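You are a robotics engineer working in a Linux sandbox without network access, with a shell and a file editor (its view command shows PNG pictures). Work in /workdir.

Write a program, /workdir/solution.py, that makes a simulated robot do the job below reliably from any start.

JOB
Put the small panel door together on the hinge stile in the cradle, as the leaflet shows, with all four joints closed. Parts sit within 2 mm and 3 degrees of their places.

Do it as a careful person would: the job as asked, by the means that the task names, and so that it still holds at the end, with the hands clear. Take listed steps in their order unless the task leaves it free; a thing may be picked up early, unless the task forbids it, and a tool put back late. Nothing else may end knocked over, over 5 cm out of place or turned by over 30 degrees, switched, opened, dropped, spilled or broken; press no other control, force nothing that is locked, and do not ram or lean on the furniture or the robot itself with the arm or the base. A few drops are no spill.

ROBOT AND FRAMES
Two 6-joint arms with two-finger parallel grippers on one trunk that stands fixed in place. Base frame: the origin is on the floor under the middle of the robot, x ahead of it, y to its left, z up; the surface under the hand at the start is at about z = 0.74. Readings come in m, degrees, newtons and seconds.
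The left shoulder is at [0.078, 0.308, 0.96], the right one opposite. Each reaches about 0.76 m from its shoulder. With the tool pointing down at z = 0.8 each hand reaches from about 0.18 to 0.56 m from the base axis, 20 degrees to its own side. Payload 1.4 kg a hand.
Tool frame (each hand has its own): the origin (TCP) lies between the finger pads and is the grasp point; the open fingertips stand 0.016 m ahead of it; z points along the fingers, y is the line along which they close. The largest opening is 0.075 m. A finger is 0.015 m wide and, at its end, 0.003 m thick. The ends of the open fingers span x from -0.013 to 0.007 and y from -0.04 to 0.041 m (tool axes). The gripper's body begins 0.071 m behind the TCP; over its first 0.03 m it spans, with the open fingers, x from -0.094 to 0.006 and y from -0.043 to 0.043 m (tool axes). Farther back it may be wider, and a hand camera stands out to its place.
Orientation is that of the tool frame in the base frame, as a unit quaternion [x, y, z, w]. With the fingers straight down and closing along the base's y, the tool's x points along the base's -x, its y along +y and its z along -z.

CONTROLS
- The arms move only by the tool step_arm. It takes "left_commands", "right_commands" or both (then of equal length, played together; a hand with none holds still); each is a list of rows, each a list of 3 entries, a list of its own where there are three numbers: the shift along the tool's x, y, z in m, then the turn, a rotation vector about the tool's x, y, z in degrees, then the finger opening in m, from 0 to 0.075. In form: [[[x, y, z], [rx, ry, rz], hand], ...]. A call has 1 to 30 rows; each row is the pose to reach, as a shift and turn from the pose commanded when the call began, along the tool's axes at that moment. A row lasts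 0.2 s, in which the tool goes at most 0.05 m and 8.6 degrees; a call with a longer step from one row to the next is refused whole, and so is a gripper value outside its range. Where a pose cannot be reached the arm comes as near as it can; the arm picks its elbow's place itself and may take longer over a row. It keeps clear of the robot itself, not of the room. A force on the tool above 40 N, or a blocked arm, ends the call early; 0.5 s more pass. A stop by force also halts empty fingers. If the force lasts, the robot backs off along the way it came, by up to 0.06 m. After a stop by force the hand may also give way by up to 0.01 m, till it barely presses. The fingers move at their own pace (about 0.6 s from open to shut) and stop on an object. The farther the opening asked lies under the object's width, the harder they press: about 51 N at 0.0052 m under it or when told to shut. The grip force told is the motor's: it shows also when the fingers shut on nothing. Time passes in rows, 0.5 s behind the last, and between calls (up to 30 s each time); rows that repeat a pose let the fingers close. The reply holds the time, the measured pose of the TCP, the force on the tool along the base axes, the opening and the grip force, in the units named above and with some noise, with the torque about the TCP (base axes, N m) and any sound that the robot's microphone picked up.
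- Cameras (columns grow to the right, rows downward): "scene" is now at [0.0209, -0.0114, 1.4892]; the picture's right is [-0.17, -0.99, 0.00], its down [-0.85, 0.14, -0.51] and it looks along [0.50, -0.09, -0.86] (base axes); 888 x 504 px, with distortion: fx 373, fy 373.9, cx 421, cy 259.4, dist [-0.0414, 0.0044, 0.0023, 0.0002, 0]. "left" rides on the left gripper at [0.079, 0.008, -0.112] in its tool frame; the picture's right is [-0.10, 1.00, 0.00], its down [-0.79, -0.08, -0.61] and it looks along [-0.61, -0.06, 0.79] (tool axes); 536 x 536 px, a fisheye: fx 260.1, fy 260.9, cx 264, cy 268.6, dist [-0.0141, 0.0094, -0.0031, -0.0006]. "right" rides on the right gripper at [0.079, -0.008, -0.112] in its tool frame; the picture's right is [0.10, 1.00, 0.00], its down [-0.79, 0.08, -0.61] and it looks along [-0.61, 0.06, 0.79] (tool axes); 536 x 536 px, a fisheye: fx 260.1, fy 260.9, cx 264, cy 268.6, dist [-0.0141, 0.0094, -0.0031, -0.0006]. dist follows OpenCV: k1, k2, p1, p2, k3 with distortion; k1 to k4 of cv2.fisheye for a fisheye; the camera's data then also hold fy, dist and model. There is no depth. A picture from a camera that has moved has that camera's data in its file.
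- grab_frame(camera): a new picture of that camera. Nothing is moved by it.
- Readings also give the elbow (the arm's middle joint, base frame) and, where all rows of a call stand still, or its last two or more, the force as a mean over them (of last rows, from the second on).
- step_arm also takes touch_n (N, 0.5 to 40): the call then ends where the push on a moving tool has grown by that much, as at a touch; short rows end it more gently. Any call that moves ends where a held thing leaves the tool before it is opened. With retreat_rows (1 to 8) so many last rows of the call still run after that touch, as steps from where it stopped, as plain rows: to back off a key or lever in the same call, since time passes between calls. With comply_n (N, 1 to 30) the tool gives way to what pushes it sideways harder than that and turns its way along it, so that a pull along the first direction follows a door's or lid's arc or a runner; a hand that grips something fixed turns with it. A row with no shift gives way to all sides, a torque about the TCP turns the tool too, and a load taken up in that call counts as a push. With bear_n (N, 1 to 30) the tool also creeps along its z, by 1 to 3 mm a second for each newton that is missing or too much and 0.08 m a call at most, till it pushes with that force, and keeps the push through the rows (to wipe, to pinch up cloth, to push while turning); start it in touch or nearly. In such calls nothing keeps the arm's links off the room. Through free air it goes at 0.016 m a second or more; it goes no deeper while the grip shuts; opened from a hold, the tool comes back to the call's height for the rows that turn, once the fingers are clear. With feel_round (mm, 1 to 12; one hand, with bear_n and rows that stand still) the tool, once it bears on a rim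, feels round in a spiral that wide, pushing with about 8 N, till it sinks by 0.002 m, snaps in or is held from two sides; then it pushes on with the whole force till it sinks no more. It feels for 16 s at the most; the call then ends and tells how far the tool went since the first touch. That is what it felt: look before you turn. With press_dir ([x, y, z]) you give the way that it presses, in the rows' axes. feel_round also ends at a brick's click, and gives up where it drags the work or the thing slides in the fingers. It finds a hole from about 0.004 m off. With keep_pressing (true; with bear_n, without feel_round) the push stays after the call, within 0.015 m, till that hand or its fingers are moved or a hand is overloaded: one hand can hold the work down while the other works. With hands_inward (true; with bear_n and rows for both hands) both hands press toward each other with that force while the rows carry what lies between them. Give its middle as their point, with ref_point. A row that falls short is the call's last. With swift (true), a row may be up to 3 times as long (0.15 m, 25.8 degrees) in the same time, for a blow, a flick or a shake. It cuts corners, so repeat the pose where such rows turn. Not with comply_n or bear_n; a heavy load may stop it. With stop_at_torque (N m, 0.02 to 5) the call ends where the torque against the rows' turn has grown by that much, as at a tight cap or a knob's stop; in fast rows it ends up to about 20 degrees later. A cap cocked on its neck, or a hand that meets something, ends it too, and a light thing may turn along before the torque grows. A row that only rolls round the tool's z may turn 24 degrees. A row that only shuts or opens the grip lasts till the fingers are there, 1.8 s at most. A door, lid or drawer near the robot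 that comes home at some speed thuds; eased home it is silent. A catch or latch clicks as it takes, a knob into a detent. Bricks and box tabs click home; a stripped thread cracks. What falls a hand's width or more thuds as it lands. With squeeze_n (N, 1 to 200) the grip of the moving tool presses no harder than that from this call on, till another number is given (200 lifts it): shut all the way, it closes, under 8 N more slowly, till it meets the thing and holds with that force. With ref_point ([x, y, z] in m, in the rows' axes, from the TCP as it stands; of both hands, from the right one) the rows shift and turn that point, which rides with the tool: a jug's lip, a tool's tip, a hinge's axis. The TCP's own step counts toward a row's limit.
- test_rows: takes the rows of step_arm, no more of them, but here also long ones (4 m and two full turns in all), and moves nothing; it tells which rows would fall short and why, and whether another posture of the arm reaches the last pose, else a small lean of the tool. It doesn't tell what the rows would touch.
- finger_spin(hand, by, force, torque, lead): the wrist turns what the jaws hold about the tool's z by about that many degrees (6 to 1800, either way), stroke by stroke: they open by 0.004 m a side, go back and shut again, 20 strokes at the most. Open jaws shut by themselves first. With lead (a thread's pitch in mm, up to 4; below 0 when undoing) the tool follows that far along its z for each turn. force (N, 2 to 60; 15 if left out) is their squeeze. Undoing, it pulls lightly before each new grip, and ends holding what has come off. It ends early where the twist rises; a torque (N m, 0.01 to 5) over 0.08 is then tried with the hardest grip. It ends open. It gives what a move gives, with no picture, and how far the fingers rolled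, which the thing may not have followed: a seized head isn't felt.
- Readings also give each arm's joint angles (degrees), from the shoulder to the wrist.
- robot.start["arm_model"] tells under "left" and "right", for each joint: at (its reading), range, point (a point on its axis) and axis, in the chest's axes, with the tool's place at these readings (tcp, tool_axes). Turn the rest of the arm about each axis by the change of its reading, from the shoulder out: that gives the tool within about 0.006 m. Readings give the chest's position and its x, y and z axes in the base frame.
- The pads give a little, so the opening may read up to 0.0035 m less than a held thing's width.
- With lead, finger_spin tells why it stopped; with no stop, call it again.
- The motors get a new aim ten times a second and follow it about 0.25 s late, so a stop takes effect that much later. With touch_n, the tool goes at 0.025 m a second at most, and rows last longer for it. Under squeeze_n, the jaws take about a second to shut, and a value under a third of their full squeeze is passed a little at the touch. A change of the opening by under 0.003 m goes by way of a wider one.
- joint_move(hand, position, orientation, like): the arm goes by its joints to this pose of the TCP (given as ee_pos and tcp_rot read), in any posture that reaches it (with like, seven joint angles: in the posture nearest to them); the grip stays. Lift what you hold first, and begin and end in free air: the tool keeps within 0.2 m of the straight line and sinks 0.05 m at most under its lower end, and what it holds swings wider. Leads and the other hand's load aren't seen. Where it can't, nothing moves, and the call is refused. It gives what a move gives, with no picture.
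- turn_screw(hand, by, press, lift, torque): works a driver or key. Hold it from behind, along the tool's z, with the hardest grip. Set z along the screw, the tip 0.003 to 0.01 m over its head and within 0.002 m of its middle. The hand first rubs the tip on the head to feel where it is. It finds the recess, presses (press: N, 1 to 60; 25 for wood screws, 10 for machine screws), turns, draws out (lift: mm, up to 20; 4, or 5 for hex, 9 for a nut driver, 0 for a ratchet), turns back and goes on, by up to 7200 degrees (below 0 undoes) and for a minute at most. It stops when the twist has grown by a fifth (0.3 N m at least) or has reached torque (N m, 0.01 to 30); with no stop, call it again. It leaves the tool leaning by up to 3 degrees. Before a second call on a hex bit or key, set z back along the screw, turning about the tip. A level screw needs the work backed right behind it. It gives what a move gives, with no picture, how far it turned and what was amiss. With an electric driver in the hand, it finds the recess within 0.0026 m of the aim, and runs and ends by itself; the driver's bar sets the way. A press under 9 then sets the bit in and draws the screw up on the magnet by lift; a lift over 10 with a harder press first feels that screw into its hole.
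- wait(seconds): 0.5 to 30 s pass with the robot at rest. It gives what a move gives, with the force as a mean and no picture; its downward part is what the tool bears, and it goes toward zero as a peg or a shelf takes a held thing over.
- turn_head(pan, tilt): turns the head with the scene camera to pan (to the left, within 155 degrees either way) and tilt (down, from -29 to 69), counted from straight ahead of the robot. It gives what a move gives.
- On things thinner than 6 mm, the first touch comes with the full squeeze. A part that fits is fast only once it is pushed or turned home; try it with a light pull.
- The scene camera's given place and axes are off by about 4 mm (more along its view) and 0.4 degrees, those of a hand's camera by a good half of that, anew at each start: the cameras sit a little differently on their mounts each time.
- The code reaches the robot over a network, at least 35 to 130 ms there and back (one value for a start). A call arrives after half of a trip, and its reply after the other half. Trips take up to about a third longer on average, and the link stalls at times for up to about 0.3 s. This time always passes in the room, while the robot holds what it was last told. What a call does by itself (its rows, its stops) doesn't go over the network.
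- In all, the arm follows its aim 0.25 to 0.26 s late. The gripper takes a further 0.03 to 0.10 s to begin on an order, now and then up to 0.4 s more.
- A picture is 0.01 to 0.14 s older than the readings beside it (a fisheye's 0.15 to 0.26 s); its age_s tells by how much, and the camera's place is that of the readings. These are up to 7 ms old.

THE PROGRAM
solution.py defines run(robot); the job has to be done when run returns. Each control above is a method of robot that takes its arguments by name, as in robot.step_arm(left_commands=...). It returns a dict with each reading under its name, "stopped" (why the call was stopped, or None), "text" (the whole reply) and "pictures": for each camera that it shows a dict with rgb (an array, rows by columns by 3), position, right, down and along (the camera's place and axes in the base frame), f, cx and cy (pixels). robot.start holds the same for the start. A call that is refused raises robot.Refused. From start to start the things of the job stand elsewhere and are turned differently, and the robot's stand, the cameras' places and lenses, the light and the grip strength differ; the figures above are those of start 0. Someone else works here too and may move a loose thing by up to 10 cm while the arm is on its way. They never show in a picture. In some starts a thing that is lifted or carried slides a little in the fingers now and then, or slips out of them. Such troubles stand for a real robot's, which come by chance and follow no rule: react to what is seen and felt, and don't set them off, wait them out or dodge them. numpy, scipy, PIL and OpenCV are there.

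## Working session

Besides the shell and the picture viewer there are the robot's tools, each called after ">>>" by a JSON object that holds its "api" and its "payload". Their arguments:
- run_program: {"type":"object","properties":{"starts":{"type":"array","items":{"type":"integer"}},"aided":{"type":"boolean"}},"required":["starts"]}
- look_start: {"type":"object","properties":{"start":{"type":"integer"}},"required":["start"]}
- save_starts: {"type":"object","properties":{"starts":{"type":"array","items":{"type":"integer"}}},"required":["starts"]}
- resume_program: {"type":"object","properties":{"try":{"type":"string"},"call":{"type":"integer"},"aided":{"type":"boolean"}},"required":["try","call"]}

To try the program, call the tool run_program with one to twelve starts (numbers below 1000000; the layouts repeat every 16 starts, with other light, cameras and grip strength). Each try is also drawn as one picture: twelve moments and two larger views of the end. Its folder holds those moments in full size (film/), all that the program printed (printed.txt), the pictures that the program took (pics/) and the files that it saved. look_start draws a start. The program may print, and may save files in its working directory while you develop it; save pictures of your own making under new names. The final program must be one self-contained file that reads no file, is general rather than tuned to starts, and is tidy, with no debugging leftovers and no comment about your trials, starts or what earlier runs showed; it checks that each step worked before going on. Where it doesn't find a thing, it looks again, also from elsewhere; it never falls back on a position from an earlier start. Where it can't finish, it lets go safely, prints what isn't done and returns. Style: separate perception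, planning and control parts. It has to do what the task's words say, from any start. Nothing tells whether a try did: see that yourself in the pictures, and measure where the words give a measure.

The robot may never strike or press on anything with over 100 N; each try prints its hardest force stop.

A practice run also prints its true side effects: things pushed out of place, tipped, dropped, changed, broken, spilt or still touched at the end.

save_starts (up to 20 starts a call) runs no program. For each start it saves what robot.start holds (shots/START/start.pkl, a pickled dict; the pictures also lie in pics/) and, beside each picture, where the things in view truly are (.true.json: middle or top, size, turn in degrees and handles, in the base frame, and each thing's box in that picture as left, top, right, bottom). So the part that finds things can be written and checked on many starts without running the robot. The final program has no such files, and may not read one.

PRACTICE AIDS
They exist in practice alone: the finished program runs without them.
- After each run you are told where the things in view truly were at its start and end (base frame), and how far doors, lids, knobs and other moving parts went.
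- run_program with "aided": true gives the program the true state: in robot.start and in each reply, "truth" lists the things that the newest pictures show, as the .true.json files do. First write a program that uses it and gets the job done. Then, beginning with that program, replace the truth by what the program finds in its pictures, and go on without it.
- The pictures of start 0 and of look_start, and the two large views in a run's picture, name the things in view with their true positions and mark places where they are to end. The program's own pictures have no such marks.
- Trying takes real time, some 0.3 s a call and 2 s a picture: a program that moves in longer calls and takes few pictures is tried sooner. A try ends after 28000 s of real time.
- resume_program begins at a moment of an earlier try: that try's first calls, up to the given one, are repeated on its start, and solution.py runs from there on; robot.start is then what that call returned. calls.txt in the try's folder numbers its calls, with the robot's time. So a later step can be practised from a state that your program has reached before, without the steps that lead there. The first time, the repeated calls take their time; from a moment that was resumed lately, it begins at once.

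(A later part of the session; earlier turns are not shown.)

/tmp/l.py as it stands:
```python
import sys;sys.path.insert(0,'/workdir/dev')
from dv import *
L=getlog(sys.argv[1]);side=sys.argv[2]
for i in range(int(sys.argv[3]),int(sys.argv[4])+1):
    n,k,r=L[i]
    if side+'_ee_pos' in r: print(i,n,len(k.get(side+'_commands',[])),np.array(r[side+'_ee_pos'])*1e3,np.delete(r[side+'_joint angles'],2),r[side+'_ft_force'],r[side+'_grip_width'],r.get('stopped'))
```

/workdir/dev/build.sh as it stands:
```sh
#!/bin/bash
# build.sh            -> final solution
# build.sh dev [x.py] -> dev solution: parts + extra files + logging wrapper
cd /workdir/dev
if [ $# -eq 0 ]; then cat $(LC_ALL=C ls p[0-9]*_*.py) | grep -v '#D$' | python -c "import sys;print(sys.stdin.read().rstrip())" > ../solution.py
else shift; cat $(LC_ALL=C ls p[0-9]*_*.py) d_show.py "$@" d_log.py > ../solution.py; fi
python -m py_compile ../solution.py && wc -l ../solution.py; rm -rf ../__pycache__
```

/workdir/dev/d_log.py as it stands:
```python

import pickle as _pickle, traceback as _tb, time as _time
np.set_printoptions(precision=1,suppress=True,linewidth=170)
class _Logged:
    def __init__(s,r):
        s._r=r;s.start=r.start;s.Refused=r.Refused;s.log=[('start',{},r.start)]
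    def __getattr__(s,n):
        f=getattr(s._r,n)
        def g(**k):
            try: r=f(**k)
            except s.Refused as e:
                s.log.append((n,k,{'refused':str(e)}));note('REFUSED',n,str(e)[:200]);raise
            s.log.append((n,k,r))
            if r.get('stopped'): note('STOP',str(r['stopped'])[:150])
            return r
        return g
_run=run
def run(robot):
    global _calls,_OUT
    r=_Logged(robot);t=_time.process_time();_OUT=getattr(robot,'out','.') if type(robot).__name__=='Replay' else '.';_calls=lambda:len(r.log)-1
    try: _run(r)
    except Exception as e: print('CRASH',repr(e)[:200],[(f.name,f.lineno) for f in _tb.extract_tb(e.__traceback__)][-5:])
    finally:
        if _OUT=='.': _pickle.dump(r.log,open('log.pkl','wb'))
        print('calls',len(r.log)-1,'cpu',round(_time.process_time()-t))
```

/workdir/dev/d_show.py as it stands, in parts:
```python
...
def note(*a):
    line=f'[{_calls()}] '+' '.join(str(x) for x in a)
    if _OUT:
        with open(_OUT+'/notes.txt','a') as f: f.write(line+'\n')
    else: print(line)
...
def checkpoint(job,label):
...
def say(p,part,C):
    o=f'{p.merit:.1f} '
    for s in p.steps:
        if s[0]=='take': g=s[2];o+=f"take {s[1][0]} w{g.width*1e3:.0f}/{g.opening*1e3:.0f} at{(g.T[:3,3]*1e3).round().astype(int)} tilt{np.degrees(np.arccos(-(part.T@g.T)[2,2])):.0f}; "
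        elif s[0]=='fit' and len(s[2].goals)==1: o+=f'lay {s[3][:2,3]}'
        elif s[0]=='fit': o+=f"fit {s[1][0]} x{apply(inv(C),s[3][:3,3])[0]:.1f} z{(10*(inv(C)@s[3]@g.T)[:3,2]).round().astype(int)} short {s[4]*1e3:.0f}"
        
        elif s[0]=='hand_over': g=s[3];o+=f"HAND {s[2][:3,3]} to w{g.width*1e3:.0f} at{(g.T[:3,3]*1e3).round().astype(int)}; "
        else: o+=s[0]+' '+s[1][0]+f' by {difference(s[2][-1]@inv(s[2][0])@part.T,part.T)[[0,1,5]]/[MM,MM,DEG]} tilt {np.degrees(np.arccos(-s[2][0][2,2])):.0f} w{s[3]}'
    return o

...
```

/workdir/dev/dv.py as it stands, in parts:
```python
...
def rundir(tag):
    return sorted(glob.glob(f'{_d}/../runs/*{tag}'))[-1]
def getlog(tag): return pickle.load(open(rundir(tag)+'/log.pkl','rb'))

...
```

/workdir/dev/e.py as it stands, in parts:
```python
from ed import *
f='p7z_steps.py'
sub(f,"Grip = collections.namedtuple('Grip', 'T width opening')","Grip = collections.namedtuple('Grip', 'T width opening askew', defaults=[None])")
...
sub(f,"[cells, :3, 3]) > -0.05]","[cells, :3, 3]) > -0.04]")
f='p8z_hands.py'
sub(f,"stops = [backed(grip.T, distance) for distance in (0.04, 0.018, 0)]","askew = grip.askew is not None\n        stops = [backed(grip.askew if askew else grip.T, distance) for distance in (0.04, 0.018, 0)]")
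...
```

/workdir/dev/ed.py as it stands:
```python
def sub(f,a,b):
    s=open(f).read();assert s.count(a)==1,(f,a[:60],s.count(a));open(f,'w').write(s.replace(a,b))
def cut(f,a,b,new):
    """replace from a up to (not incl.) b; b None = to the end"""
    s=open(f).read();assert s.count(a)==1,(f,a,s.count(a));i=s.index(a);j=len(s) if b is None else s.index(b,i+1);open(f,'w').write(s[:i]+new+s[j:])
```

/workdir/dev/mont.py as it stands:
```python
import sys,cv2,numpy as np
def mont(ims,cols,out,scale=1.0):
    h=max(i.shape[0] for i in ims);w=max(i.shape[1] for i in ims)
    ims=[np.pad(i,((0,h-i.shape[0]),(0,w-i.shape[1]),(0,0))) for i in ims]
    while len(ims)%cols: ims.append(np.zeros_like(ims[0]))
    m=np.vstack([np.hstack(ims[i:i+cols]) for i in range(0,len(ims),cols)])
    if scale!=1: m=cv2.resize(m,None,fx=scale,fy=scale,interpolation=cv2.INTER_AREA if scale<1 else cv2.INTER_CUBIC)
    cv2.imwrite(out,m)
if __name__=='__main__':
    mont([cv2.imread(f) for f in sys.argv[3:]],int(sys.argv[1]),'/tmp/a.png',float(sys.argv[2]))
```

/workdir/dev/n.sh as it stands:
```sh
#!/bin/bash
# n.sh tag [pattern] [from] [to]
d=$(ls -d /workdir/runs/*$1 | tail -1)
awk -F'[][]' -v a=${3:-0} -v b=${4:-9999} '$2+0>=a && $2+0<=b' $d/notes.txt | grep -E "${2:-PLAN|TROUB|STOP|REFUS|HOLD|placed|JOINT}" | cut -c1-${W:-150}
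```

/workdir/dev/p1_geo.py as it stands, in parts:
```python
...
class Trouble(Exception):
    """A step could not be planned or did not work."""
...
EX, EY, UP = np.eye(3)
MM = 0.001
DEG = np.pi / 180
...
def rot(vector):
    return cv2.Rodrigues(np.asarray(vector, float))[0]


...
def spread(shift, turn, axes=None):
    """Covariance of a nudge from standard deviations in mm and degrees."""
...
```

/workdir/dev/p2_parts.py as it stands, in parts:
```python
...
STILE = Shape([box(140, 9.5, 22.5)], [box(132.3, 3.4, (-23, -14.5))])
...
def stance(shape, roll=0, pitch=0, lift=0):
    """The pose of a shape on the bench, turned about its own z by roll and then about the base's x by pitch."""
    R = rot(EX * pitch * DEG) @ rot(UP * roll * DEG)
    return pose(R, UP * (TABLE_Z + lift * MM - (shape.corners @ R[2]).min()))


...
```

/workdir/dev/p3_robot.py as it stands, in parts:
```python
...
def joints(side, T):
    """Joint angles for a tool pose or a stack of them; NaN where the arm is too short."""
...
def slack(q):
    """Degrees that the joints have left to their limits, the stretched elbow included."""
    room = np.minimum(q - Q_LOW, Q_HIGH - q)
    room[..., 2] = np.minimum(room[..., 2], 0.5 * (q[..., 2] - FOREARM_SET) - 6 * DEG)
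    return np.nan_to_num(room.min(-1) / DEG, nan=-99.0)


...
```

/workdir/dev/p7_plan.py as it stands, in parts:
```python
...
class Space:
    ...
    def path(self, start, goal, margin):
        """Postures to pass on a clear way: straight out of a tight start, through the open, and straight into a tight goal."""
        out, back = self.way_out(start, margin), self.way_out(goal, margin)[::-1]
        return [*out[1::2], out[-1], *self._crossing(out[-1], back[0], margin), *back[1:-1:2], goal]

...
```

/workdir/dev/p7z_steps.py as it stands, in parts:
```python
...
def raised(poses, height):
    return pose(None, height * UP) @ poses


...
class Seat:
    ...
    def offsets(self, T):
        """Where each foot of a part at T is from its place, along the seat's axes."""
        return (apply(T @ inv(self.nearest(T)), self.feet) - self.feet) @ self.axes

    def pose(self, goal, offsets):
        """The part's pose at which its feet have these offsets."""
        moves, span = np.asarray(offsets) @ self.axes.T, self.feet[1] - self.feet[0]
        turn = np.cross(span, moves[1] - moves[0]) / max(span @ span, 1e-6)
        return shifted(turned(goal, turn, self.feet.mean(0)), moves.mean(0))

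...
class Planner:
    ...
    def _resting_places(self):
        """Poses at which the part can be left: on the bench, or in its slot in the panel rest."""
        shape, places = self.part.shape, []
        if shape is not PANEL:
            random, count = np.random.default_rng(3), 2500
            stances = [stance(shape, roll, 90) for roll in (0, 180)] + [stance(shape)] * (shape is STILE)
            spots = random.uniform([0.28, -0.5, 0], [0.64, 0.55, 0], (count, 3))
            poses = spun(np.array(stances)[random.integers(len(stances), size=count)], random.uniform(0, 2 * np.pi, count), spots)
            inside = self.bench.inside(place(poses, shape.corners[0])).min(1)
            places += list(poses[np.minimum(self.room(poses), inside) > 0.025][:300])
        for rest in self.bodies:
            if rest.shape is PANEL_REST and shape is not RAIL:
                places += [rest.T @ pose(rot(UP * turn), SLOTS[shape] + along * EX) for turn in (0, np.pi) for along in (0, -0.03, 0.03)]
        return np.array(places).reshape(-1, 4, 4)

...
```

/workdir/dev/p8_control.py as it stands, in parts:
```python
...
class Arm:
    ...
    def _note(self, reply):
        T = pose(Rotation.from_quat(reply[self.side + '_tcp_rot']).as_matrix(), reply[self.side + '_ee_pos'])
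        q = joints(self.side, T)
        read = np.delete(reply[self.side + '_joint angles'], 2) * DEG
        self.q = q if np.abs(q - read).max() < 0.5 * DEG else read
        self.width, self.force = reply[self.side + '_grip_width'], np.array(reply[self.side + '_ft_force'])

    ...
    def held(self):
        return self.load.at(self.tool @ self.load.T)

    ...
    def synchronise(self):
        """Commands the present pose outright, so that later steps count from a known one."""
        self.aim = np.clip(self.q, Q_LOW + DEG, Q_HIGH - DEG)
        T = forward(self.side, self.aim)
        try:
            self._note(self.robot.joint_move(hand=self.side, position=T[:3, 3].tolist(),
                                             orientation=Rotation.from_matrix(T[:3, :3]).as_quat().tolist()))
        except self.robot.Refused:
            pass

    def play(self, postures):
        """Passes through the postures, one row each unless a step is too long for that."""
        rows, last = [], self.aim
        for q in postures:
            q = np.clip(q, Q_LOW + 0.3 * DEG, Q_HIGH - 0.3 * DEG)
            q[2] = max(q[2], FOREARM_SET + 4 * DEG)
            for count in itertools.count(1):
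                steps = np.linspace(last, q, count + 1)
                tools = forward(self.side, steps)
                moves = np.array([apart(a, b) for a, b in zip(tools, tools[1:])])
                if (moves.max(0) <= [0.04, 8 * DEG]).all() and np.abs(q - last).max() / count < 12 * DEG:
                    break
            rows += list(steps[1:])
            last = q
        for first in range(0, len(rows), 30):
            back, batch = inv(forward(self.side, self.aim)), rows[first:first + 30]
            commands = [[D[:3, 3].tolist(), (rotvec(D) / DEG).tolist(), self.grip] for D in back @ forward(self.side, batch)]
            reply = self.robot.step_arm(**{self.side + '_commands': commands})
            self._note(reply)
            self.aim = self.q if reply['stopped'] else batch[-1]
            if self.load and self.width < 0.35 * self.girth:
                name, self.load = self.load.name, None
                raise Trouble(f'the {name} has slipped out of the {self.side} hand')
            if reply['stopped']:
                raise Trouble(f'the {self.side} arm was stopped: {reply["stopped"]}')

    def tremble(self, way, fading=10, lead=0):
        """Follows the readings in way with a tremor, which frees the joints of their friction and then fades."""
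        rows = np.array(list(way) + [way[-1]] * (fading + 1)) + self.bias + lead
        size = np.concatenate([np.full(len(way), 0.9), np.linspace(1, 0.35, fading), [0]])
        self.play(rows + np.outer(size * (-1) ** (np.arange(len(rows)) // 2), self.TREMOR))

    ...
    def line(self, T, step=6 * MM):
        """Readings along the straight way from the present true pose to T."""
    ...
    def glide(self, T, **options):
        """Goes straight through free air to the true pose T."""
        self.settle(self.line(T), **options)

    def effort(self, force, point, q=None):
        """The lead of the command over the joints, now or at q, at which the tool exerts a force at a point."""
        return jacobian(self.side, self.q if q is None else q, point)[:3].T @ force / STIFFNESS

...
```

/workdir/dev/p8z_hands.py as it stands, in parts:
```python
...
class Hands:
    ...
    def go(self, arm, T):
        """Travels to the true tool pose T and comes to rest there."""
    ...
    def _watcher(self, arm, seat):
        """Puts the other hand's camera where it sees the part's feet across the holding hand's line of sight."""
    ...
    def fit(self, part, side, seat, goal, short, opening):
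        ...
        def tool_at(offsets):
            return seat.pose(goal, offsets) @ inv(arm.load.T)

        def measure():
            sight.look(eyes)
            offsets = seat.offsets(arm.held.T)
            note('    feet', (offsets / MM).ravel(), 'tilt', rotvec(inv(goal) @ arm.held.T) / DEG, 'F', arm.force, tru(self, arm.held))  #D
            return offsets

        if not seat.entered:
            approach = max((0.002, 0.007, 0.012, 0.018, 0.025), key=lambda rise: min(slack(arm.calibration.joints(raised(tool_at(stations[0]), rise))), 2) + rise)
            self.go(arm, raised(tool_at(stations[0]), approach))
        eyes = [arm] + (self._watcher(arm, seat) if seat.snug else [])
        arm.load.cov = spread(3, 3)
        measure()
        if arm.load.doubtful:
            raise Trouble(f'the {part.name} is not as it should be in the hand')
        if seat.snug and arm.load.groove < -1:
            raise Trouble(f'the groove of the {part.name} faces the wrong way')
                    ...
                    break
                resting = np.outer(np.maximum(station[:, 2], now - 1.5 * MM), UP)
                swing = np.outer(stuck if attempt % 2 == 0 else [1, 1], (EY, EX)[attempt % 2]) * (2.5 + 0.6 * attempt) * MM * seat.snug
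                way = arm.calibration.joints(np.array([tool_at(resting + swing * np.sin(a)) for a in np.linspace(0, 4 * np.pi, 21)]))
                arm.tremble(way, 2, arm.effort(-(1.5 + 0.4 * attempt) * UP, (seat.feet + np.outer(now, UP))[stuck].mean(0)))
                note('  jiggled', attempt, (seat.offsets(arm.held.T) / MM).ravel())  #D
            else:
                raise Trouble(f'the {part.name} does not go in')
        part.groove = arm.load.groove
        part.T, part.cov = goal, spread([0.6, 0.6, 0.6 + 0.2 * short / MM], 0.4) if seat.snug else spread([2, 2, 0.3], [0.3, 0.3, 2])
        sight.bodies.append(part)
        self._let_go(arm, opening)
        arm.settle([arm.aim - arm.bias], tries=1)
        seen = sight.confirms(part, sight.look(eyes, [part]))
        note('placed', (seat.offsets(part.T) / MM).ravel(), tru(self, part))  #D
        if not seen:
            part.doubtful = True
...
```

```bash
cd /workdir/dev; cat > /tmp/l2.py <<'E'
import sys;sys.path.insert(0,'/workdir/dev')
from dv import *
L=getlog(sys.argv[1]);side=sys.argv[2];a,b=int(sys.argv[3]),int(sys.argv[4])
def P(r): return pose(Rotation.from_quat(r[side+'_tcp_rot']).as_matrix(),r[side+'_ee_pos'])
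cmd=P(L[0][2]);notes=collections.defaultdict(list)
for l in open(rundir(sys.argv[1])+'/notes.txt'):
    if ' feet' in l or ('look' in l): notes[int(l[1:l.index(']')])].append(l[l.index(']')+1:].strip()[:(75 if 'feet' in l else 48)])
for i,(n,k,r) in enumerate(L):
    if 'refused' in r: continue
    if n=='joint_move' and k['hand']==side: cmd=pose(Rotation.from_quat(k['orientation']).as_matrix(),k['position'])
    if n=='step_arm' and side+'_commands' in k:
        c=k[side+'_commands'][-1];cmd=cmd@pose(rot(np.array(c[1])*DEG),c[0])
        if r['stopped']: cmd=P(r)
        if a<=i<=b: print(i,len(k[side+'_commands']),'cmd',cmd[:3,3]*1e3,'read',P(r)[:3,3]*1e3,'dq',(joints(side,cmd)-joints(side,P(r)))/DEG)
    if a<=i<=b and notes[i]: print('     ',notes[i])
E
python /tmp/l2.py 016_start49 right 106 136; python /tmp/l2.py 016_start52 left 312 338
```

```text
106 12 cmd [543.31 156.17 930.23] read [540.8 156.6 920.2] dq [-0.21 -0.64 -0.32 -0.26 -0.03  0.11]
      ["look ['r', 'l'] ['[ 0.4 -0.2  0.7  0.   0.3  0.4", 'feet [-0.1  1.  50.4 -0.1  1.  50.4] tilt [ 0.3  0.4 -0.7] F [-0.9 -0.4  0.']
111 15 cmd [542.34 155.99 906.46] read [541.  155.4 901.6] dq [-0.08 -0.19 -0.34 -0.15 -0.03  0.11]
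112 12 cmd [541.9  156.28 903.39] read [541.4 155.6 897.3] dq [ 0.   -0.4  -0.04 -0.5   0.06  0.1 ]
      ["look ['r', 'l'] ['[ 1.7 -0.7 -0.6 -0.2  0.1  0.4", 'feet [ 1.1  1.8 27.   1.1  1.8 27. ] tilt [-0.4  0.2 -0.1] F [-0.8  0.8 -0.']
115 12 cmd [540.1  156.76 904.07] read [539.5 156.8 900. ] dq [-0.07 -0.34  0.34 -0.92 -0.2  -0.05]
116 12 cmd [539.69 156.27 902.67] read [538.2 155.8 894.2] dq [-0.07 -0.48 -0.24 -0.55  0.1   0.04]
      ["look ['r', 'l'] ['[ 1.5 -1.  -0.4 -0.2  0.1  0.3", 'feet [ 1.3 -1.3 24.   1.3 -1.3 24. ] tilt [-0.3  0.3 -0.2] F [-0.8  0.  -0.']
119 12 cmd [540.35 157.24 905.55] read [538.9 155.5 895.5] dq [-0.05 -0.6  -0.28 -0.54 -0.24 -0.02]
120 12 cmd [540.42 157.83 906.88] read [540.5 156.9 900.8] dq [ 0.04 -0.48  0.15 -0.62 -0.02  0.17]
      ["look ['r', 'l'] ['[ 1.3 -0.6 -0.4 -0.2  0.   0.2", 'feet [-0.5  1.9 30.8 -0.5  1.9 30.8] tilt [ 0.4 -0.1  0. ] F [-0.7  0.  -0.']
123 12 cmd [539.73 157.33 904.7 ] read [537.9 157.  895.8] dq [-0.12 -0.54 -0.13 -0.71 -0.04  0.05]
124 12 cmd [540.39 157.09 905.82] read [539.3 156.5 897.5] dq [-0.04 -0.52 -0.1  -0.65  0.12  0.27]
      ["look ['r', 'l'] ['[ 1.5 -0.8 -1.  -0.2  0.   0.4", 'feet [ 0.2 -0.3 26.8  0.2 -0.3 26.8] tilt [-0.2  0.3 -0.2] F [ 0.2 -0.8 -0.']
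127 11 cmd [540.44 157.05 895.64] read [540.4 156.4 893.3] dq [ 0.03 -0.01 -0.   -0.75 -0.01 -0.14]
      ["look ['r', 'l'] ['[ 1.4 -0.6 -0.2 -0.1  0.1  0.4", 'feet [-1.3  1.7 23.6 -1.3  1.7 23.6] tilt [ 0.2 -0.7  0.2] F [ 0.2 -0.1 -0.']
130 24 cmd [538.46 154.31 885.67] read [539.4 154.7 883.9] dq [ 0.06 -0.34  0.62 -0.74  0.06 -0.02]
131 9 cmd [540.22 156.91 894.82] read [539.1 156.4 888.1] dq [-0.07 -0.36  0.07 -1.09 -0.07  0.05]
      ["look ['r', 'l'] ['[ 1.5 -0.2 -0.4 -0.2  0.1  0.2", 'feet [-0.1 -0.1 18.2 -0.1 -0.1 18.2] tilt [-0.1  0.1  0.1] F [ 0.2  0.3 -1.']
134 11 cmd [540.23 156.93 886.91] read [539.6 156.1 889.1] dq [-0.06  0.28 -0.3   0.38 -0.27  0.39]
      ["look ['r', 'l'] ['[ 1.1 -0.  -0.1 -0.2 -0.   0.1", 'feet [-1.4  1.7 19.8 -1.4  1.7 19.8] tilt [ 1.  -1.1  0.4] F [-1.9 -1.9  0.']
312 12 cmd [ 546.84   44.93 1080.11] read [ 548.2   43.4 1070.2] dq [-0.2  -0.77 -0.34 -0.13 -0.67 -0.29]
313 12 cmd [ 545.24   45.78 1084.99] read [ 545.3   45.1 1077.6] dq [-0.15 -0.32 -0.32 -1.   -0.74  0.28]
      ["look ['l', 'r'] ['[ 2.3  1.7 -1.9 -0.   0.2 -0.1", 'feet [ -5.    1.7 170.4  -5.2  -5.4 171.6] tilt [ 0.5 -0.4 -2. ] F [-1.4 -0']
318 16 cmd [ 544.65   39.64 1059.98] read [ 544.8   39.8 1049.8] dq [-0.06 -0.65 -0.12 -1.61 -0.65  0.44]
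319 12 cmd [ 544.91   39.27 1061.75] read [ 544.4   39.8 1048.9] dq [-0.03 -0.44 -1.32 -0.07 -0.61  0.15]
      ["look ['l', 'r'] ['[ 0.9  1.3 -1.1  0.   0.3  0.1", 'feet [ -0.5  -0.3 141.2  -0.5   0.6 142.3] tilt [-0.2 -0.3  0.2] F [-0.5  0']
322 12 cmd [ 545.13   38.23 1051.13] read [ 547.2   38.1 1043. ] dq [-0.05 -0.45 -0.95  1.41 -0.85 -0.88]
      ["look ['l', 'r'] ['[ 0.6  1.8 -0.5  0.1  0.3  0.2", 'feet [  0.6   4.7 135.2   0.6   6.1 136.8] tilt [ 0.6 -0.5  0.4] F [ 1.1  0']
325 24 cmd [ 544.65   39.25 1042.9 ] read [ 544.    39.6 1032.5] dq [-0.11 -0.33 -0.59 -1.45 -1.01  0.51]
326 10 cmd [ 544.63   37.47 1051.12] read [ 545.3   38.2 1043.2] dq [ 0.03 -0.46 -0.37 -0.5  -0.53 -0.04]
      ["look ['l', 'r'] ['[ 0.1  1.1 -0.2  0.1  0.4  0.1", 'feet [  0.8   1.5 135.5   0.8   1.4 136.1] tilt [ 0.2 -0.2 -0. ] F [ 0.2  0']
329 24 cmd [ 545.28   39.79 1040.15] read [ 546.1   41.3 1029.7] dq [ 0.14 -0.81 -0.25 -0.7  -0.36 -0.08]
330 11 cmd [ 545.1    38.32 1051.06] read [ 546.5   38.9 1039.5] dq [ 0.03 -0.89 -0.33 -0.49 -0.61 -0.2 ]
      ["look ['l', 'r'] ['[ 0.2  1.7 -0.8  0.1  0.5  0.3", 'feet [ -0.4   2.  131.1  -0.4   2.9 131.7] tilt [-0.3 -0.2  0.2] F [ 0.4  0']
333 10 cmd [ 544.97   35.33 1046.87] read [ 544.9   36.5 1033.4] dq [ 0.04 -0.75 -0.68 -0.97 -0.64  0.34]
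      ["look ['l', 'r'] ['[ 0.3  1.8 -0.7  0.1  0.4  0.3", 'feet [ -1.    0.3 125.1  -1.    0.6 121.1] tilt [-0.2  1.2  0.1] F [-1.   0']
336 10 cmd [ 545.45   32.58 1040.8 ] read [ 546.9   34.4 1035.5] dq [ 0.19 -0.62  0.43 -1.1  -0.25  0.03]
      ["look ['l', 'r'] ['[ 0.5  1.6 -0.1  0.1  0.3  0.3", 'feet [  0.4   3.3 127.4   0.3   3.1 121.1] tilt [ 0.3  1.8 -0.1] F [-1.   0']
```

```bash
cd /workdir/dev; PYTHONPATH=. python - <<'E'
from ed import *
sub('p7z_steps.py',"stances = [stance(shape, roll, 90) for roll in (0, 180)] + [stance(shape)] * (shape is STILE)",
 "stances = [stance(shape, roll, 90) for roll in (0, 180)] + ([stance(shape)] if shape is STILE else [stance(shape, roll, 90) for roll in (90, 270)])")
cut('p8z_hands.py',"        if not seat.entered:\n            approach","        part.groove = arm.load.groove",'''        def line_up(offsets, tries):
            for _ in range(tries):
                arm.glide(tool_at(offsets))
                if np.abs(measure() - offsets)[:, :2].max() < 0.9 * MM:
                    break

        def feel_for_way(station, now, attempt):
            """Rubs the feet that are stuck to and fro under a light push, across the seat or along it."""
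            stuck, across = now - station[:, 2] > 3 * MM, attempt % 2 == 0
            resting, push = np.outer(np.maximum(station[:, 2], now - 1.5 * MM), UP), 1.5 + 0.3 * attempt
            sideways, spot = (EY if across else EX) * seat.snug, (seat.feet + np.outer(now, UP))[stuck].mean(0)
            swing, sway = np.outer(stuck | (not across), sideways) * (2.5 + 0.4 * attempt) * MM, np.sin(np.linspace(0, 4 * np.pi, 21))
            way = arm.calibration.joints(np.array([tool_at(resting + s * swing) for s in sway]))
            way += np.outer(sway, arm.effort(min(0.12 * attempt, 0.45) * push * seat.axes @ sideways, spot))
            arm.tremble(way, 2, arm.effort(-push * UP, spot))
            note('  jiggled', attempt, (seat.offsets(arm.held.T) / MM).ravel())  #D

        def lower(station):
            note('  station', station[:, 2] / MM)  #D
            for attempt in range(9):
                arm.tremble(arm.line(tool_at(station), 2.5 * MM), 6)
                now = measure()[:, 2]
                if (now - station[:, 2]).max() < 3 * MM:
                    return
                if attempt % 3 == 2 and seat.snug:
                    arm.tremble(arm.line(tool_at(np.outer(now + 4 * MM, UP))), 8)
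                    measure()
                feel_for_way(station, now, attempt)
            raise Trouble(f'the {part.name} does not go in')

        if not seat.entered:
            approach = max((0.002, 0.007, 0.012, 0.018, 0.025), key=lambda rise: min(slack(arm.calibration.joints(raised(tool_at(stations[0]), rise))), 2) + rise)
            self.go(arm, raised(tool_at(stations[0]), approach))
        eyes = [arm] + (self._watcher(arm, seat) if seat.snug else [])
        arm.load.cov = spread(3, 3)
        measure()
        if arm.load.doubtful:
            raise Trouble(f'the {part.name} is not as it should be in the hand')
        if seat.snug and arm.load.groove < -1:
            raise Trouble(f'the groove of the {part.name} faces the wrong way')
        line_up(stations[0], 4 * (seat.snug and not seat.entered))
        checkpoint(self, 'hover_' + part.name[0] + part.name[-1])  #D
        for station, above in zip(stations[1:], stations):
            if (station != above).any():
                lower(station)
''')
sub('d_show.py',"""s[0]=='hand_over': g=s[3];""","""s[0]=='hand_over': g=s[3];""")
E
./build.sh dev
```

```text
2444 ../solution.py
```

>>> {"api": "run_program", "payload": {"starts": [56,57,58,59,60,62,63], "aided": true}}

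```text
start 56: the program ran to its end; ended at 1156 s after 465 calls; force stops 0; side effects: none; picture: runs/017_start56/film.png
truly, at the start (base frame, m): door rail middle [0.581, 0.143, 0.749], turned -140.0 degrees; door rail middle [0.57, 0.166, 0.768], turned -43.0 degrees; plywood panel middle [0.465, -0.202, 0.81], turned -74.0 degrees; plain stile middle [0.388, -0.224, 0.78], turned -74.0 degrees; brass door pull middle [-0.011, -0.633, 0.754], turned -40.0 degrees; panel rest middle [0.427, -0.213, 0.755], turned -74.0 degrees
truly, at the end (base frame, m): door rail middle [0.712, 0.076, 0.852], turned -135.0 degrees; door rail middle [0.546, -0.09, 0.852], turned 45.0 degrees; plywood panel middle [0.629, -0.008, 0.851], turned -135.0 degrees; plain stile middle [0.629, -0.007, 0.929], turned -135.0 degrees; brass door pull middle [-0.011, -0.633, 0.754], turned -40.0 degrees; panel rest middle [0.426, -0.213, 0.755], turned -74.0 degrees; cardboard tray left inner wall middle [-0.097, -0.733, 0.741], turned to 0.0 degrees (shut 90.0, open 0.0)
truly, parts that move: cardboard tray left inner wall turns from 90 (shut) to 0 (open) degrees: 0 at the start, 0 to 0 on the way, 0 at the end
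Setback: the rail 1 is not where it was.
Setback: the rail 2 has slipped out of the left hand.
The door is together and its joints are closed.
calls 465 cpu 195

start 57: the program ran to its end; ended at 904 s after 347 calls; force stops 0; side effects: none; picture: runs/017_start57/film.png
truly, at the start (base frame, m): door rail middle [0.731, 0.353, 0.749], turned -160.0 degrees; door rail middle [0.445, 0.149, 0.749], turned 15.0 degrees; plywood panel middle [0.466, -0.186, 0.81], turned 5.0 degrees; plain stile middle [0.473, -0.266, 0.78], turned 5.0 degrees; rail rest middle [0.472, 0.313, 0.755], turned -78.0 degrees; panel rest middle [0.47, -0.226, 0.755], turned 5.0 degrees; hinge stile middle [0.55, 0.04, 0.774], turned -90.0 degrees
truly, at the end (base frame, m): door rail middle [0.55, -0.078, 0.852], turned 90.0 degrees; door rail middle [0.55, 0.157, 0.852], turned -90.0 degrees; plywood panel middle [0.55, 0.04, 0.851], turned 90.0 degrees; plain stile middle [0.55, 0.04, 0.929], turned 90.0 degrees; rail rest middle [0.472, 0.313, 0.755], turned -78.0 degrees; panel rest middle [0.47, -0.226, 0.755], turned 5.0 degrees
Setback: the rail 2 is not where it was.
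The door is together and its joints are closed.
calls 347 cpu 169

start 58: the program ran to its end; ended at 1153 s after 412 calls; force stops 0; side effects: none; picture: runs/017_start58/film.png
truly, at the start (base frame, m): door rail middle [0.604, 0.14, 0.762], turned 67.0 degrees; door rail middle [0.373, -0.05, 0.749], turned -128.0 degrees; plywood panel middle [0.522, -0.281, 0.81], turned -22.0 degrees; plain stile middle [0.492, -0.355, 0.78], turned -22.0 degrees; hinge stile middle [0.5, -0.01, 0.774], turned -90.0 degrees; panel rest middle [0.507, -0.318, 0.755], turned -22.0 degrees; rail rest middle [0.534, 0.3, 0.755], turned -87.0 degrees
truly, at the end (base frame, m): door rail middle [0.5, 0.107, 0.852], turned -90.0 degrees; door rail middle [0.5, -0.128, 0.852], turned 90.0 degrees; plywood panel middle [0.5, -0.011, 0.851], turned 90.0 degrees; plain stile middle [0.5, -0.011, 0.929], turned 90.0 degrees; panel rest middle [0.507, -0.318, 0.755], turned -22.0 degrees; rail rest middle [0.534, 0.3, 0.755], turned -87.0 degrees
Setback: the rail 2 is not where it was.
Setback: the rail 1 has slipped out of the right hand.
The door is together and its joints are closed.
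calls 412 cpu 247

start 59: the program ran to its end; ended at 788 s after 314 calls; force stops 0; side effects: none; picture: runs/017_start59/film.png
truly, at the start (base frame, m): door rail middle [0.489, 0.401, 0.749], turned -175.0 degrees; door rail middle [0.534, 0.157, 0.749], turned -78.0 degrees; plywood panel middle [0.473, -0.267, 0.81], turned -15.0 degrees; plain stile middle [0.452, -0.344, 0.78], turned -15.0 degrees; rail rest middle [0.498, 0.268, 0.755], turned -93.0 degrees; panel rest middle [0.463, -0.305, 0.755], turned -15.0 degrees; hinge stile middle [0.55, -0.06, 0.774], turned -90.0 degrees
truly, at the end (base frame, m): door rail middle [0.55, -0.178, 0.852], turned 90.0 degrees; door rail middle [0.55, 0.057, 0.852], turned -90.0 degrees; plywood panel middle [0.55, -0.061, 0.851], turned -90.0 degrees; plain stile middle [0.55, -0.06, 0.929], turned 90.0 degrees; panel rest middle [0.463, -0.304, 0.755], turned -16.0 degrees; rail rest middle [0.498, 0.268, 0.755], turned -93.0 degrees
The door is together and its joints are closed.
calls 314 cpu 140

start 60: the program ran to its end; ended at 907 s after 354 calls; force stops 0; side effects: none; picture: runs/017_start60/film.png
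truly, at the start (base frame, m): door rail middle [0.46, 0.025, 0.749], turned 152.0 degrees; door rail middle [0.67, -0.09, 0.774], turned 99.0 degrees; plywood panel middle [0.51, -0.36, 0.81], turned 28.0 degrees; plain stile middle [0.548, -0.43, 0.78], turned 28.0 degrees; rail rest middle [0.59, 0.23, 0.755], turned -90.0 degrees; panel rest middle [0.529, -0.395, 0.755], turned 28.0 degrees
truly, at the end (base frame, m): door rail middle [0.6, -0.178, 0.852], turned 90.0 degrees; door rail middle [0.6, 0.057, 0.852], turned -90.0 degrees; plywood panel middle [0.6, -0.06, 0.851], turned 90.0 degrees; plain stile middle [0.6, -0.06, 0.929], turned 90.0 degrees; panel rest middle [0.529, -0.394, 0.755], turned 28.0 degrees
The door is together and its joints are closed.
calls 354 cpu 153

start 62: the program ran to its end; ended at 1290 s after 505 calls; force stops 0; side effects: none; picture: runs/017_start62/film.png
truly, at the start (base frame, m): door rail middle [0.4, 0.299, 0.762], turned 29.0 degrees; door rail middle [0.384, 0.207, 0.749], turned 8.0 degrees; plywood panel middle [0.434, -0.19, 0.81], turned 12.0 degrees; plain stile middle [0.45, -0.268, 0.78], turned 12.0 degrees; hinge stile middle [0.5, 0.09, 0.774], turned -90.0 degrees; panel rest middle [0.442, -0.229, 0.755], turned 12.0 degrees; rail rest middle [0.49, 0.38, 0.755], turned -90.0 degrees
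truly, at the end (base frame, m): door rail middle [0.5, 0.207, 0.852], turned -90.0 degrees; door rail middle [0.5, -0.028, 0.852], turned 90.0 degrees; plywood panel middle [0.5, 0.09, 0.851], turned 90.0 degrees; plain stile middle [0.5, 0.09, 0.929], turned 90.0 degrees; rail rest middle [0.49, 0.38, 0.755], turned -90.0 degrees; panel rest middle [0.442, -0.226, 0.755], turned 11.0 degrees
Setback: the rail 2 does not go in.
Setback: the panel is not where it was.
Setback: the right arm cannot reach.
The door is together and its joints are closed.
calls 505 cpu 250

start 63: the program ran to its end; ended at 396 s after 143 calls; force stops 0; side effects: none; picture: runs/017_start63/film.png
truly, at the start (base frame, m): door rail middle [0.388, 0.198, 0.749], turned 44.0 degrees; door rail middle [0.633, 0.485, 0.749], turned 3.0 degrees; plywood panel middle [0.466, -0.203, 0.81], turned 23.0 degrees; plain stile middle [0.498, -0.276, 0.78], turned 23.0 degrees; hinge stile middle [0.5, 0.09, 0.774], turned -90.0 degrees; rail rest middle [0.49, 0.38, 0.755], turned -90.0 degrees; panel rest middle [0.482, -0.239, 0.755], turned 23.0 degrees
truly, at the end (base frame, m): door rail middle [0.388, 0.198, 0.749], turned 44.0 degrees; door rail middle [0.693, 0.498, 0.749], turned 8.0 degrees; plywood panel middle [0.466, -0.203, 0.81], turned 23.0 degrees; plain stile middle [0.498, -0.276, 0.78], turned 23.0 degrees; rail rest middle [0.49, 0.38, 0.755], turned -90.0 degrees
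Setback: the rail 2 is not where it was.
Setback: the rail 2 is not where it was.
Setback: the rail 2 is not where it was.
Setback: the rail 2 is not where it was.
Setback: the rail 2 is not where it was.
The door is not finished; not in place: rail 1, rail 2, panel, stile.
calls 143 cpu 86
```

```bash
cd /workdir/dev; W=170 ./n.sh 017_start63 'PLAN|TROUB|discover|confirms|groove|stock' 28 100; for s in 56 57 58 59 60 62; do echo == $s; W=130 ./n.sh 017_start$s 'PLAN|TROUB|groove|JOINT|HOLD'; done
```

```text
[32] groove rail 1 3.5 true 1.0
[38] groove rail 2 1.7 true 1.0
[38] PLAN rail 2 -1.6 drag l by [-60.  15.  45.] tilt 43 w0.055
[43]   confirms rail 2 0.0 141 0.29
[43] TROUBLE the rail 2 is not where it was
[49] stock panel rest:1.00 panel:1.00 stile:1.00 rail rest:1.00 rail 1:1.00 rail 2:0.06
[49] discover rail 2 ([0.92, 0.75, 38.0, 1.75], array([688.1, 493.4, 749.4]), array([-0., 10.,  0.]))
[49] groove rail 1 3.5 true 1.0
[55] groove rail 2 1.0 true 1.0
[55] PLAN rail 2 -1.8 drag l by [-165.   30.   30.] tilt 52 w0.055
[60]   confirms rail 2 0.73 163 1.0
[67]   confirms rail 2 0.01 101 0.0
[67] TROUBLE the rail 2 is not where it was
[73] stock panel rest:1.00 panel:1.00 stile:1.00 rail rest:1.00 rail 1:1.00 rail 2:0.00
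[73] discover rail 2 ([0.92, 0.73, 38.0, 1.73], array([688.6, 493.6, 749.4]), array([-0., 10.,  0.]))
[73] groove rail 1 3.5 true 1.0
[79] groove rail 2 1.0 true 1.0
[79] PLAN rail 2 -1.7 drag l by [-150.   15.   -0.] tilt 52 w0.055
[84]   confirms rail 2 0.75 163 1.0
[91]   confirms rail 2 0.01 102 0.04
[91] TROUBLE the rail 2 is not where it was
[97] stock panel rest:1.00 panel:1.00 stile:1.00 rail rest:1.00 rail 1:1.00 rail 2:0.00
[97] discover rail 2 ([0.92, 0.74, 38.0, 1.74], array([689.3, 493.6, 749.4]), array([-0., 10.,  0.]))
[97] groove rail 1 3.5 true 1.0
== 56
[33] groove rail 1 0.0 true 0
[45] groove rail 2 1.0 true 1.0
[45] PLAN rail 1 -2.1 take l w45/73 at[  0  11 -41] tilt45; lay [0.5 0. ]
[50] TROUBLE the rail 1 is not where it was
[72] groove rail 1 1.0 true 1.0
[72] groove rail 2 3.0 true 1.0
[72] PLAN rail 1 -0.7 take l w45/73 at[ 0 13 50] tilt22; fit l x0.1 z[ 0  9 -4] short 0
[124] groove rail 2 6.0 true 1.0
[124] PLAN rail 2 -1.8 take l w45/73 at[ 0 13  3] tilt22; lay [0.5 0.1]
[150] groove rail 2 6.0 true 1.0
[150] PLAN rail 2 -0.5 take l w45/73 at[  0  11 -16] tilt0; fit l x-0.1 z[ 0 10  0] short 0
[162] TROUBLE the rail 2 has slipped out of the left hand
[174] groove rail 2 1.0 true 1.0
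[174] PLAN rail 2 -0.5 take l w45/73 at[  0  11 -16] tilt1; fit l x-0.1 z[ 0 10  0] short 0
[244] PLAN panel -1.7 take l w6/34 at[-52   0  24] tilt37; HAND [ 0.4 -0.1  1.1] to w6 at[38  0 58]; fit r x0.0 z[-9  0 -5] short 
[362] PLAN stile -1.2 take r w19/47 at[ 0  0 15] tilt0; lay [ 0.5 -0.4]
[391] PLAN stile -0.4 take r w19/47 at[28  0 12] tilt52; fit r x0.0 z[-8  0 -6] short 0
[464] JOINTS [ 1.  -0.3] (np.float64(0.6462643622870697), np.int64(147)) est-true [1.  0.3 0.8] tilt 180
== 57
[34] groove rail 1 1.2 true 1.0
[34] groove rail 2 4.2 true 1.0
[34] PLAN rail 2 -2.7 drag l by [-105.   45.   45.] tilt 52 w0.055
[47] TROUBLE the rail 2 is not where it was
[61] groove rail 1 2.6 true 1.0
[68] groove rail 2 2.8 true 1.0
[68] PLAN rail 2 -1.8 drag l by [-135.   45.   15.] tilt 43 w0.055
[90] groove rail 1 3.9 true 1.0
[90] groove rail 2 6.0 true 1.0
[90] PLAN rail 2 -0.8 take l w45/73 at[  0 -13  -4] tilt30; fit l x0.1 z[ 0  9 -5] short 0
[140] groove rail 1 4.1 true 1.0
[140] PLAN rail 1 -0.8 take l w45/73 at[  0  13 -34] tilt22; fit l x-0.1 z[ 0  9 -4] short 0
[186] PLAN panel -1.8 take r w6/34 at[-54   0  48] tilt67; fit r x0.0 z[-9  0 -4] short 25
[255] PLAN stile -0.6 take r w19/47 at[-29   0  18] tilt60; fit r x0.0 z[-9  0 -5] short 0
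[346] JOINTS [0.6 0.7] (np.float64(0.6379397122666107), np.int64(161)) est-true [0.6 0.2 1.2] tilt 180
== 58
[33] groove rail 1 1.9 true 1.0
[43] groove rail 2 0.0 true -0.0
[43] PLAN rail 2 -1.4 drag l by [-15. -15.  15.] tilt 43 w0.055
[59] groove rail 1 3.9 true 1.0
[63] groove rail 2 1.2 true -0.0
[63] PLAN rail 2 -1.2 drag l by [ 0.  0. 15.] tilt 43 w0.055
[76] groove rail 1 3.9 true 1.0
[79] groove rail 2 2.5 true -0.0
[79] PLAN rail 2 -1.3 drag l by [ 0. 15. 15.] tilt 43 w0.055
[91] groove rail 1 3.9 true 1.0
[94] groove rail 2 3.8 true -0.0
[94] PLAN rail 2 -1.3 drag l by [ 0. 15. 15.] tilt 43 w0.055
[107] groove rail 1 3.9 true 1.0
[107] groove rail 2 4.1 true -0.0
[107] PLAN rail 2 -1.4 drag l by [-15.  15.  15.] tilt 43 w0.055
[120] groove rail 1 3.9 true 1.0
[120] groove rail 2 4.3 true 0.0
[120] PLAN rail 2 -1.4 drag l by [-15.  15.   0.] tilt 43 w0.055
[131] TROUBLE the rail 2 is not where it was
[137] groove rail 1 3.9 true 1.0
[145] groove rail 2 0.9 true 1.0
[145] PLAN rail 2 -1.4 drag l by [-0. 15. 15.] tilt 33 w0.055
[157] groove rail 1 4.0 true 1.0
[165] groove rail 2 2.9 true 1.0
[165] PLAN rail 2 -0.9 take l w45/73 at[ 0 13 -3] tilt22; fit l x-0.1 z[ 0  9 -4] short 0
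[207] groove rail 1 4.0 true 1.0
[207] PLAN rail 1 -0.6 take r w45/73 at[  0 -13  -3] tilt23; fit r x0.1 z[ 0  9 -4] short 0
[222] TROUBLE the rail 1 has slipped out of the right hand
[235] groove rail 1 2.0 true 1.0
[235] PLAN rail 1 -0.6 take r w45/73 at[  0 -13  -2] tilt15; fit r x0.1 z[ 0 10 -3] short 0
[293] PLAN panel -0.8 take r w6/34 at[-38   0  58] tilt60; fit r x0.0 z[-9  0 -5] short 0
[354] PLAN stile -0.3 take r w19/47 at[-29   0  18] tilt60; fit r x0.0 z[-9  0 -5] short 0
[411] JOINTS [0.8 0.7] (np.float64(0.56812495316601), np.int64(160)) est-true [ 0.6 -0.2  1.3] tilt 180
== 59
[32] groove rail 1 2.1 true 1.0
[38] groove rail 2 2.3 true 1.0
[38] PLAN rail 2 -1.8 take l w45/73 at[  0 -13  14] tilt15; lay [0.4 0. ]
[69] groove rail 1 4.1 true 1.0
[72] groove rail 2 4.3 true 1.0
[72] PLAN rail 2 -0.4 take r w45/73 at[  0 -11  16] tilt0; fit r x-0.1 z[ 0 10  0] short 0
[127] groove rail 1 4.6 true 1.0
[127] PLAN rail 1 -0.4 take l w45/73 at[  0 -11 -16] tilt0; fit l x0.1 z[ 0 10  0] short 0
[178] PLAN panel -1.3 take l w6/34 at[-55   0  56] tilt75; fit l x0.0 z[10  0 -3] short 25
[246] PLAN stile -0.6 take r w19/47 at[-29   0  18] tilt60; fit r x0.0 z[-9  0 -5] short 0
[313] JOINTS [1.1 0.7] (np.float64(0.6651926661773886), np.int64(163)) est-true [0.5 0.4 1.4] tilt 180
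== 60
[34] groove rail 1 3.0 true 1.0
[47] groove rail 2 1.2 true 1.0
[47] PLAN rail 2 -1.4 take r w45/73 at[ 0 -2  8] tilt52; HAND [ 0.4 -0.   1. ] to w19 at[-15   0 -49]; fit l x-0.1 z[10  0 -3] sho
[123] groove rail 1 3.4 true 1.0
[123] PLAN rail 1 -0.6 take l w45/73 at[  0 -11 -16] tilt1; fit l x0.1 z[ 0 10  0] short 0
[179] PLAN panel -2.2 take r w6/34 at[-4  0 16] tilt30; HAND [0.4 0.1 1. ] to w6 at[ 55   0 -46]; fit l x0.0 z[10  0 -1] short 40
[264] PLAN stile -1.7 take r w19/47 at[-69   0  15] tilt22; HAND [0.4 0.  1.1] to w19 at[96  0 16]; fit l x0.0 z[10  0 -1] short 0
[353] JOINTS [0.9 0.9] (np.float64(0.6607690164239469), np.int64(158)) est-true [-0.3  0.4  1.4] tilt 180
== 62
[37] groove rail 1 1.1 true 1.0
[46] groove rail 2 2.0 true -0.0
[46] PLAN rail 1 -0.4 take l w45/73 at[ 0 11 16] tilt0; fit l x0.1 z[ 0 10  0] short 0
[87] groove rail 2 6.0 true -0.0
[87] PLAN rail 2 -0.9 take l w19/47 at[1 0 0] tilt0; lay [ 0.4 -0. ]
[136] TROUBLE the rail 2 does not go in
[142] HOLDING rail 2 True
[175] groove rail 2 6.0 true -0.0
[175] PLAN rail 2 -0.1 take r w19/47 at[  0   0 -33] tilt15; fit r x-0.1 z[-10   0  -3] short 0
[229] PLAN panel -1.0 take r w6/34 at[-38   0  49] tilt59; fit r x0.0 z[-9  0 -5] short 12
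[234] TROUBLE the panel is not where it was
[247] PLAN panel -1.0 take r w6/34 at[38  0 58] tilt60; fit r x0.0 z[-9  0 -5] short 0
[265] TROUBLE the right arm cannot reach
[271] HOLDING panel True
[353] PLAN panel -1.0 take r w6/34 at[38  0 49] tilt60; fit r x0.0 z[-9  0 -5] short 12
[428] PLAN stile -0.4 take r w19/47 at[-28   0  19] tilt53; fit r x0.0 z[-8  0 -6] short 0
[504] JOINTS [0.4 0.9] (np.float64(0.4924551590547633), np.int64(156)) est-true [0.6 0.1 1.2] tilt 180
```

```bash
cd /workdir/dev; python /tmp/l2.py 017_start63 left 56 67;  python /tmp/l.py 017_start63 left 59 67; W=150 ./n.sh 017_start63 'look' 0 67 | cut -c1-150| grep "'l'"; python - <<'E'
import cv2,numpy as np,glob
d='/workdir/runs/017_start63/'
a=[cv2.imread(glob.glob(d+f'fit{c:03d}_*.jpg')[0])[:820] for c in (60,67)]
cv2.imwrite('/tmp/a.jpg',cv2.resize(np.hstack(a),None,fx=.55,fy=.55,interpolation=cv2.INTER_AREA))
E
```

```text
56 3 cmd [715.21 471.85 814.98] read [713.1 470.5 809.3] dq [-0.08 -0.09 -0.75  0.24 -0.13 -0.14]
57 4 cmd [685.09 503.58 803.1 ] read [681.8 501.7 790.1] dq [-0.08 -1.18  0.15 -0.3  -0.27 -0.42]
58 12 cmd [685.09 503.58 803.1 ] read [684.6 503.5 801.1] dq [-0.02 -0.21  0.11 -0.15 -0.15 -0.04]
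59 12 cmd [683.46 502.75 799.73] read [682.4 501.9 798.3] dq [-0.03  0.1  -0.41  0.09  0.01 -0.03]
      ["look ['l'] ['[ 0.1 -0.6 -0.3 -0.   0.  -0.1]'] r"]
61 15 cmd [684.44 504.69 781.86] read [684.8 505.  780.9] dq [ 0.03 -0.22  0.16  0.13  0.08  0.01]
62 12 cmd [683.07 503.92 780.44] read [685.7 503.6 780.9] dq [-0.09 -0.   -0.5   1.47  0.15  0.13]
63 7 cmd [653.84 496.08 733.48] read [681.8 503.7 777.6] dq [-0.11  2.54  0.86  4.69  1.1   0.36]
64 30 cmd [530.91 509.14 733.8 ] read [561.4 512.6 760.6] dq [-0.57  0.57  2.09  3.94  2.02  0.7 ]
65 14 cmd [490.19 516.76 741.65] read [512.5 520.7 760.8] dq [-0.39  0.48  1.17  3.51  1.45  0.36]
66 11 cmd [511.05 520.48 780.12] read [508.9 519.1 776. ] dq [-0.1  -0.34 -0.14 -0.17 -0.26 -0.12]
      ["look ['l'] ['[-0.6 -0.2 -1.  -0.1  0.2 -0. ]'] r"]
59 step_arm 12 [682.4 501.9 798.3] [-23.2  69.3  50.4  12.8  62.8 -24.1] [-1.3, -1.3, 1.1] 0.055 None
61 step_arm 15 [684.8 505.  780.9] [-23.4  72.   49.3  10.9  62.8 -24.2] [1.2, 0.3, -0.6] 0.055 None
62 step_arm 12 [685.7 503.6 780.9] [-23.3  71.5  50.6   9.5  62.8 -24.2] [3.1, 2.2, 0.6] 0.055 None
63 step_arm 7 [681.8 503.7 777.6] [-23.3  71.8  50.1  11.2  63.2 -24.5] [-0.6, 0.0, 4.9] 0.055 None
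64 step_arm 30 [561.4 512.6 760.6] [-26.2  49.1 101.7 -20.3  76.3 -11.1] [2.4, -0.9, 3.1] 0.0547 None
65 step_arm 14 [512.5 520.7 760.8] [-28.4  43.1 114.5 -27.2  80.8  -7.4] [1.6, 0.0, 2.7] 0.0547 None
66 step_arm 11 [508.9 519.1 776. ] [-28.3  39.9 114.2 -22.4  81.1  -7.3] [-0.6, -0.8, 0.5] 0.0551 None
[19] look ['l'] ['[ 2.7 -7.2  3.7  0.2  0.9  0.6]'] ce:0.68/309 pt:0.78/37 pl:0.42/58 se:0.77/5 rt:0.85/62 r1:0.71/89 r2:0.74/17
[22] look ['l'] ['[-0.3 -0.   1.   0.3  0.2  0.1]'] ce:0.59/359 pt:0.77/50 pl:0.42/86 se:0.65/12 rt:0.89/28 r1:0.67/87
[25] look ['l'] ['[ 1.4  2.8 -0.2  1.3  0.6 -0.5]'] ce:0.68/283 pt:0.80/53 pl:0.51/75 se:0.65/2 rt:0.81/60 r1:0.77/72 r2:0.71/32
[28] look ['l'] ['[-3.2 -2.8 -0.1 -0.3 -0.6  0.2]'] ce:0.60/288 pt:0.74/9 pl:0.43/23 se:0.75/16 r1:0.60/209
[32] look ['l'] ['[-0.5 -0.9  0.3  0.1 -0.1 -0.1]'] ce:0.40/226 rt:0.61/87 r1:0.62/159 r2:0.73/12
[35] look ['l'] ['[ 1.5 -1.3 -1.8 -0.5 -0.1 -0.3]'] rt:0.00/1 r2:0.69/105
[38] look ['l'] ['[ 0.3 -1.7 -0.6 -0.2  0.2 -0. ]'] rt:0.84/48 r2:0.72/188
[43] look ['l'] ['[-0.5 -0.7 -1.2 -0.1  0.4 -0. ]'] rt:0.84/62 r2:0.00/141
[52] look ['l'] ['[-1.4 -1.5 -0.7 -0.2  0.2 -0.1]'] rt:0.84/78 r2:0.74/89
[55] look ['l'] ['[ 0.2 -2.4  0.  -0.   0.2 -0. ]'] r2:0.73/191
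[60] look ['l'] ['[ 0.1 -0.6 -0.3 -0.   0.  -0.1]'] r2:0.73/163
[67] look ['l'] ['[-0.6 -0.2 -1.  -0.1  0.2 -0. ]'] rt:0.66/101 r2:0.01/101
```

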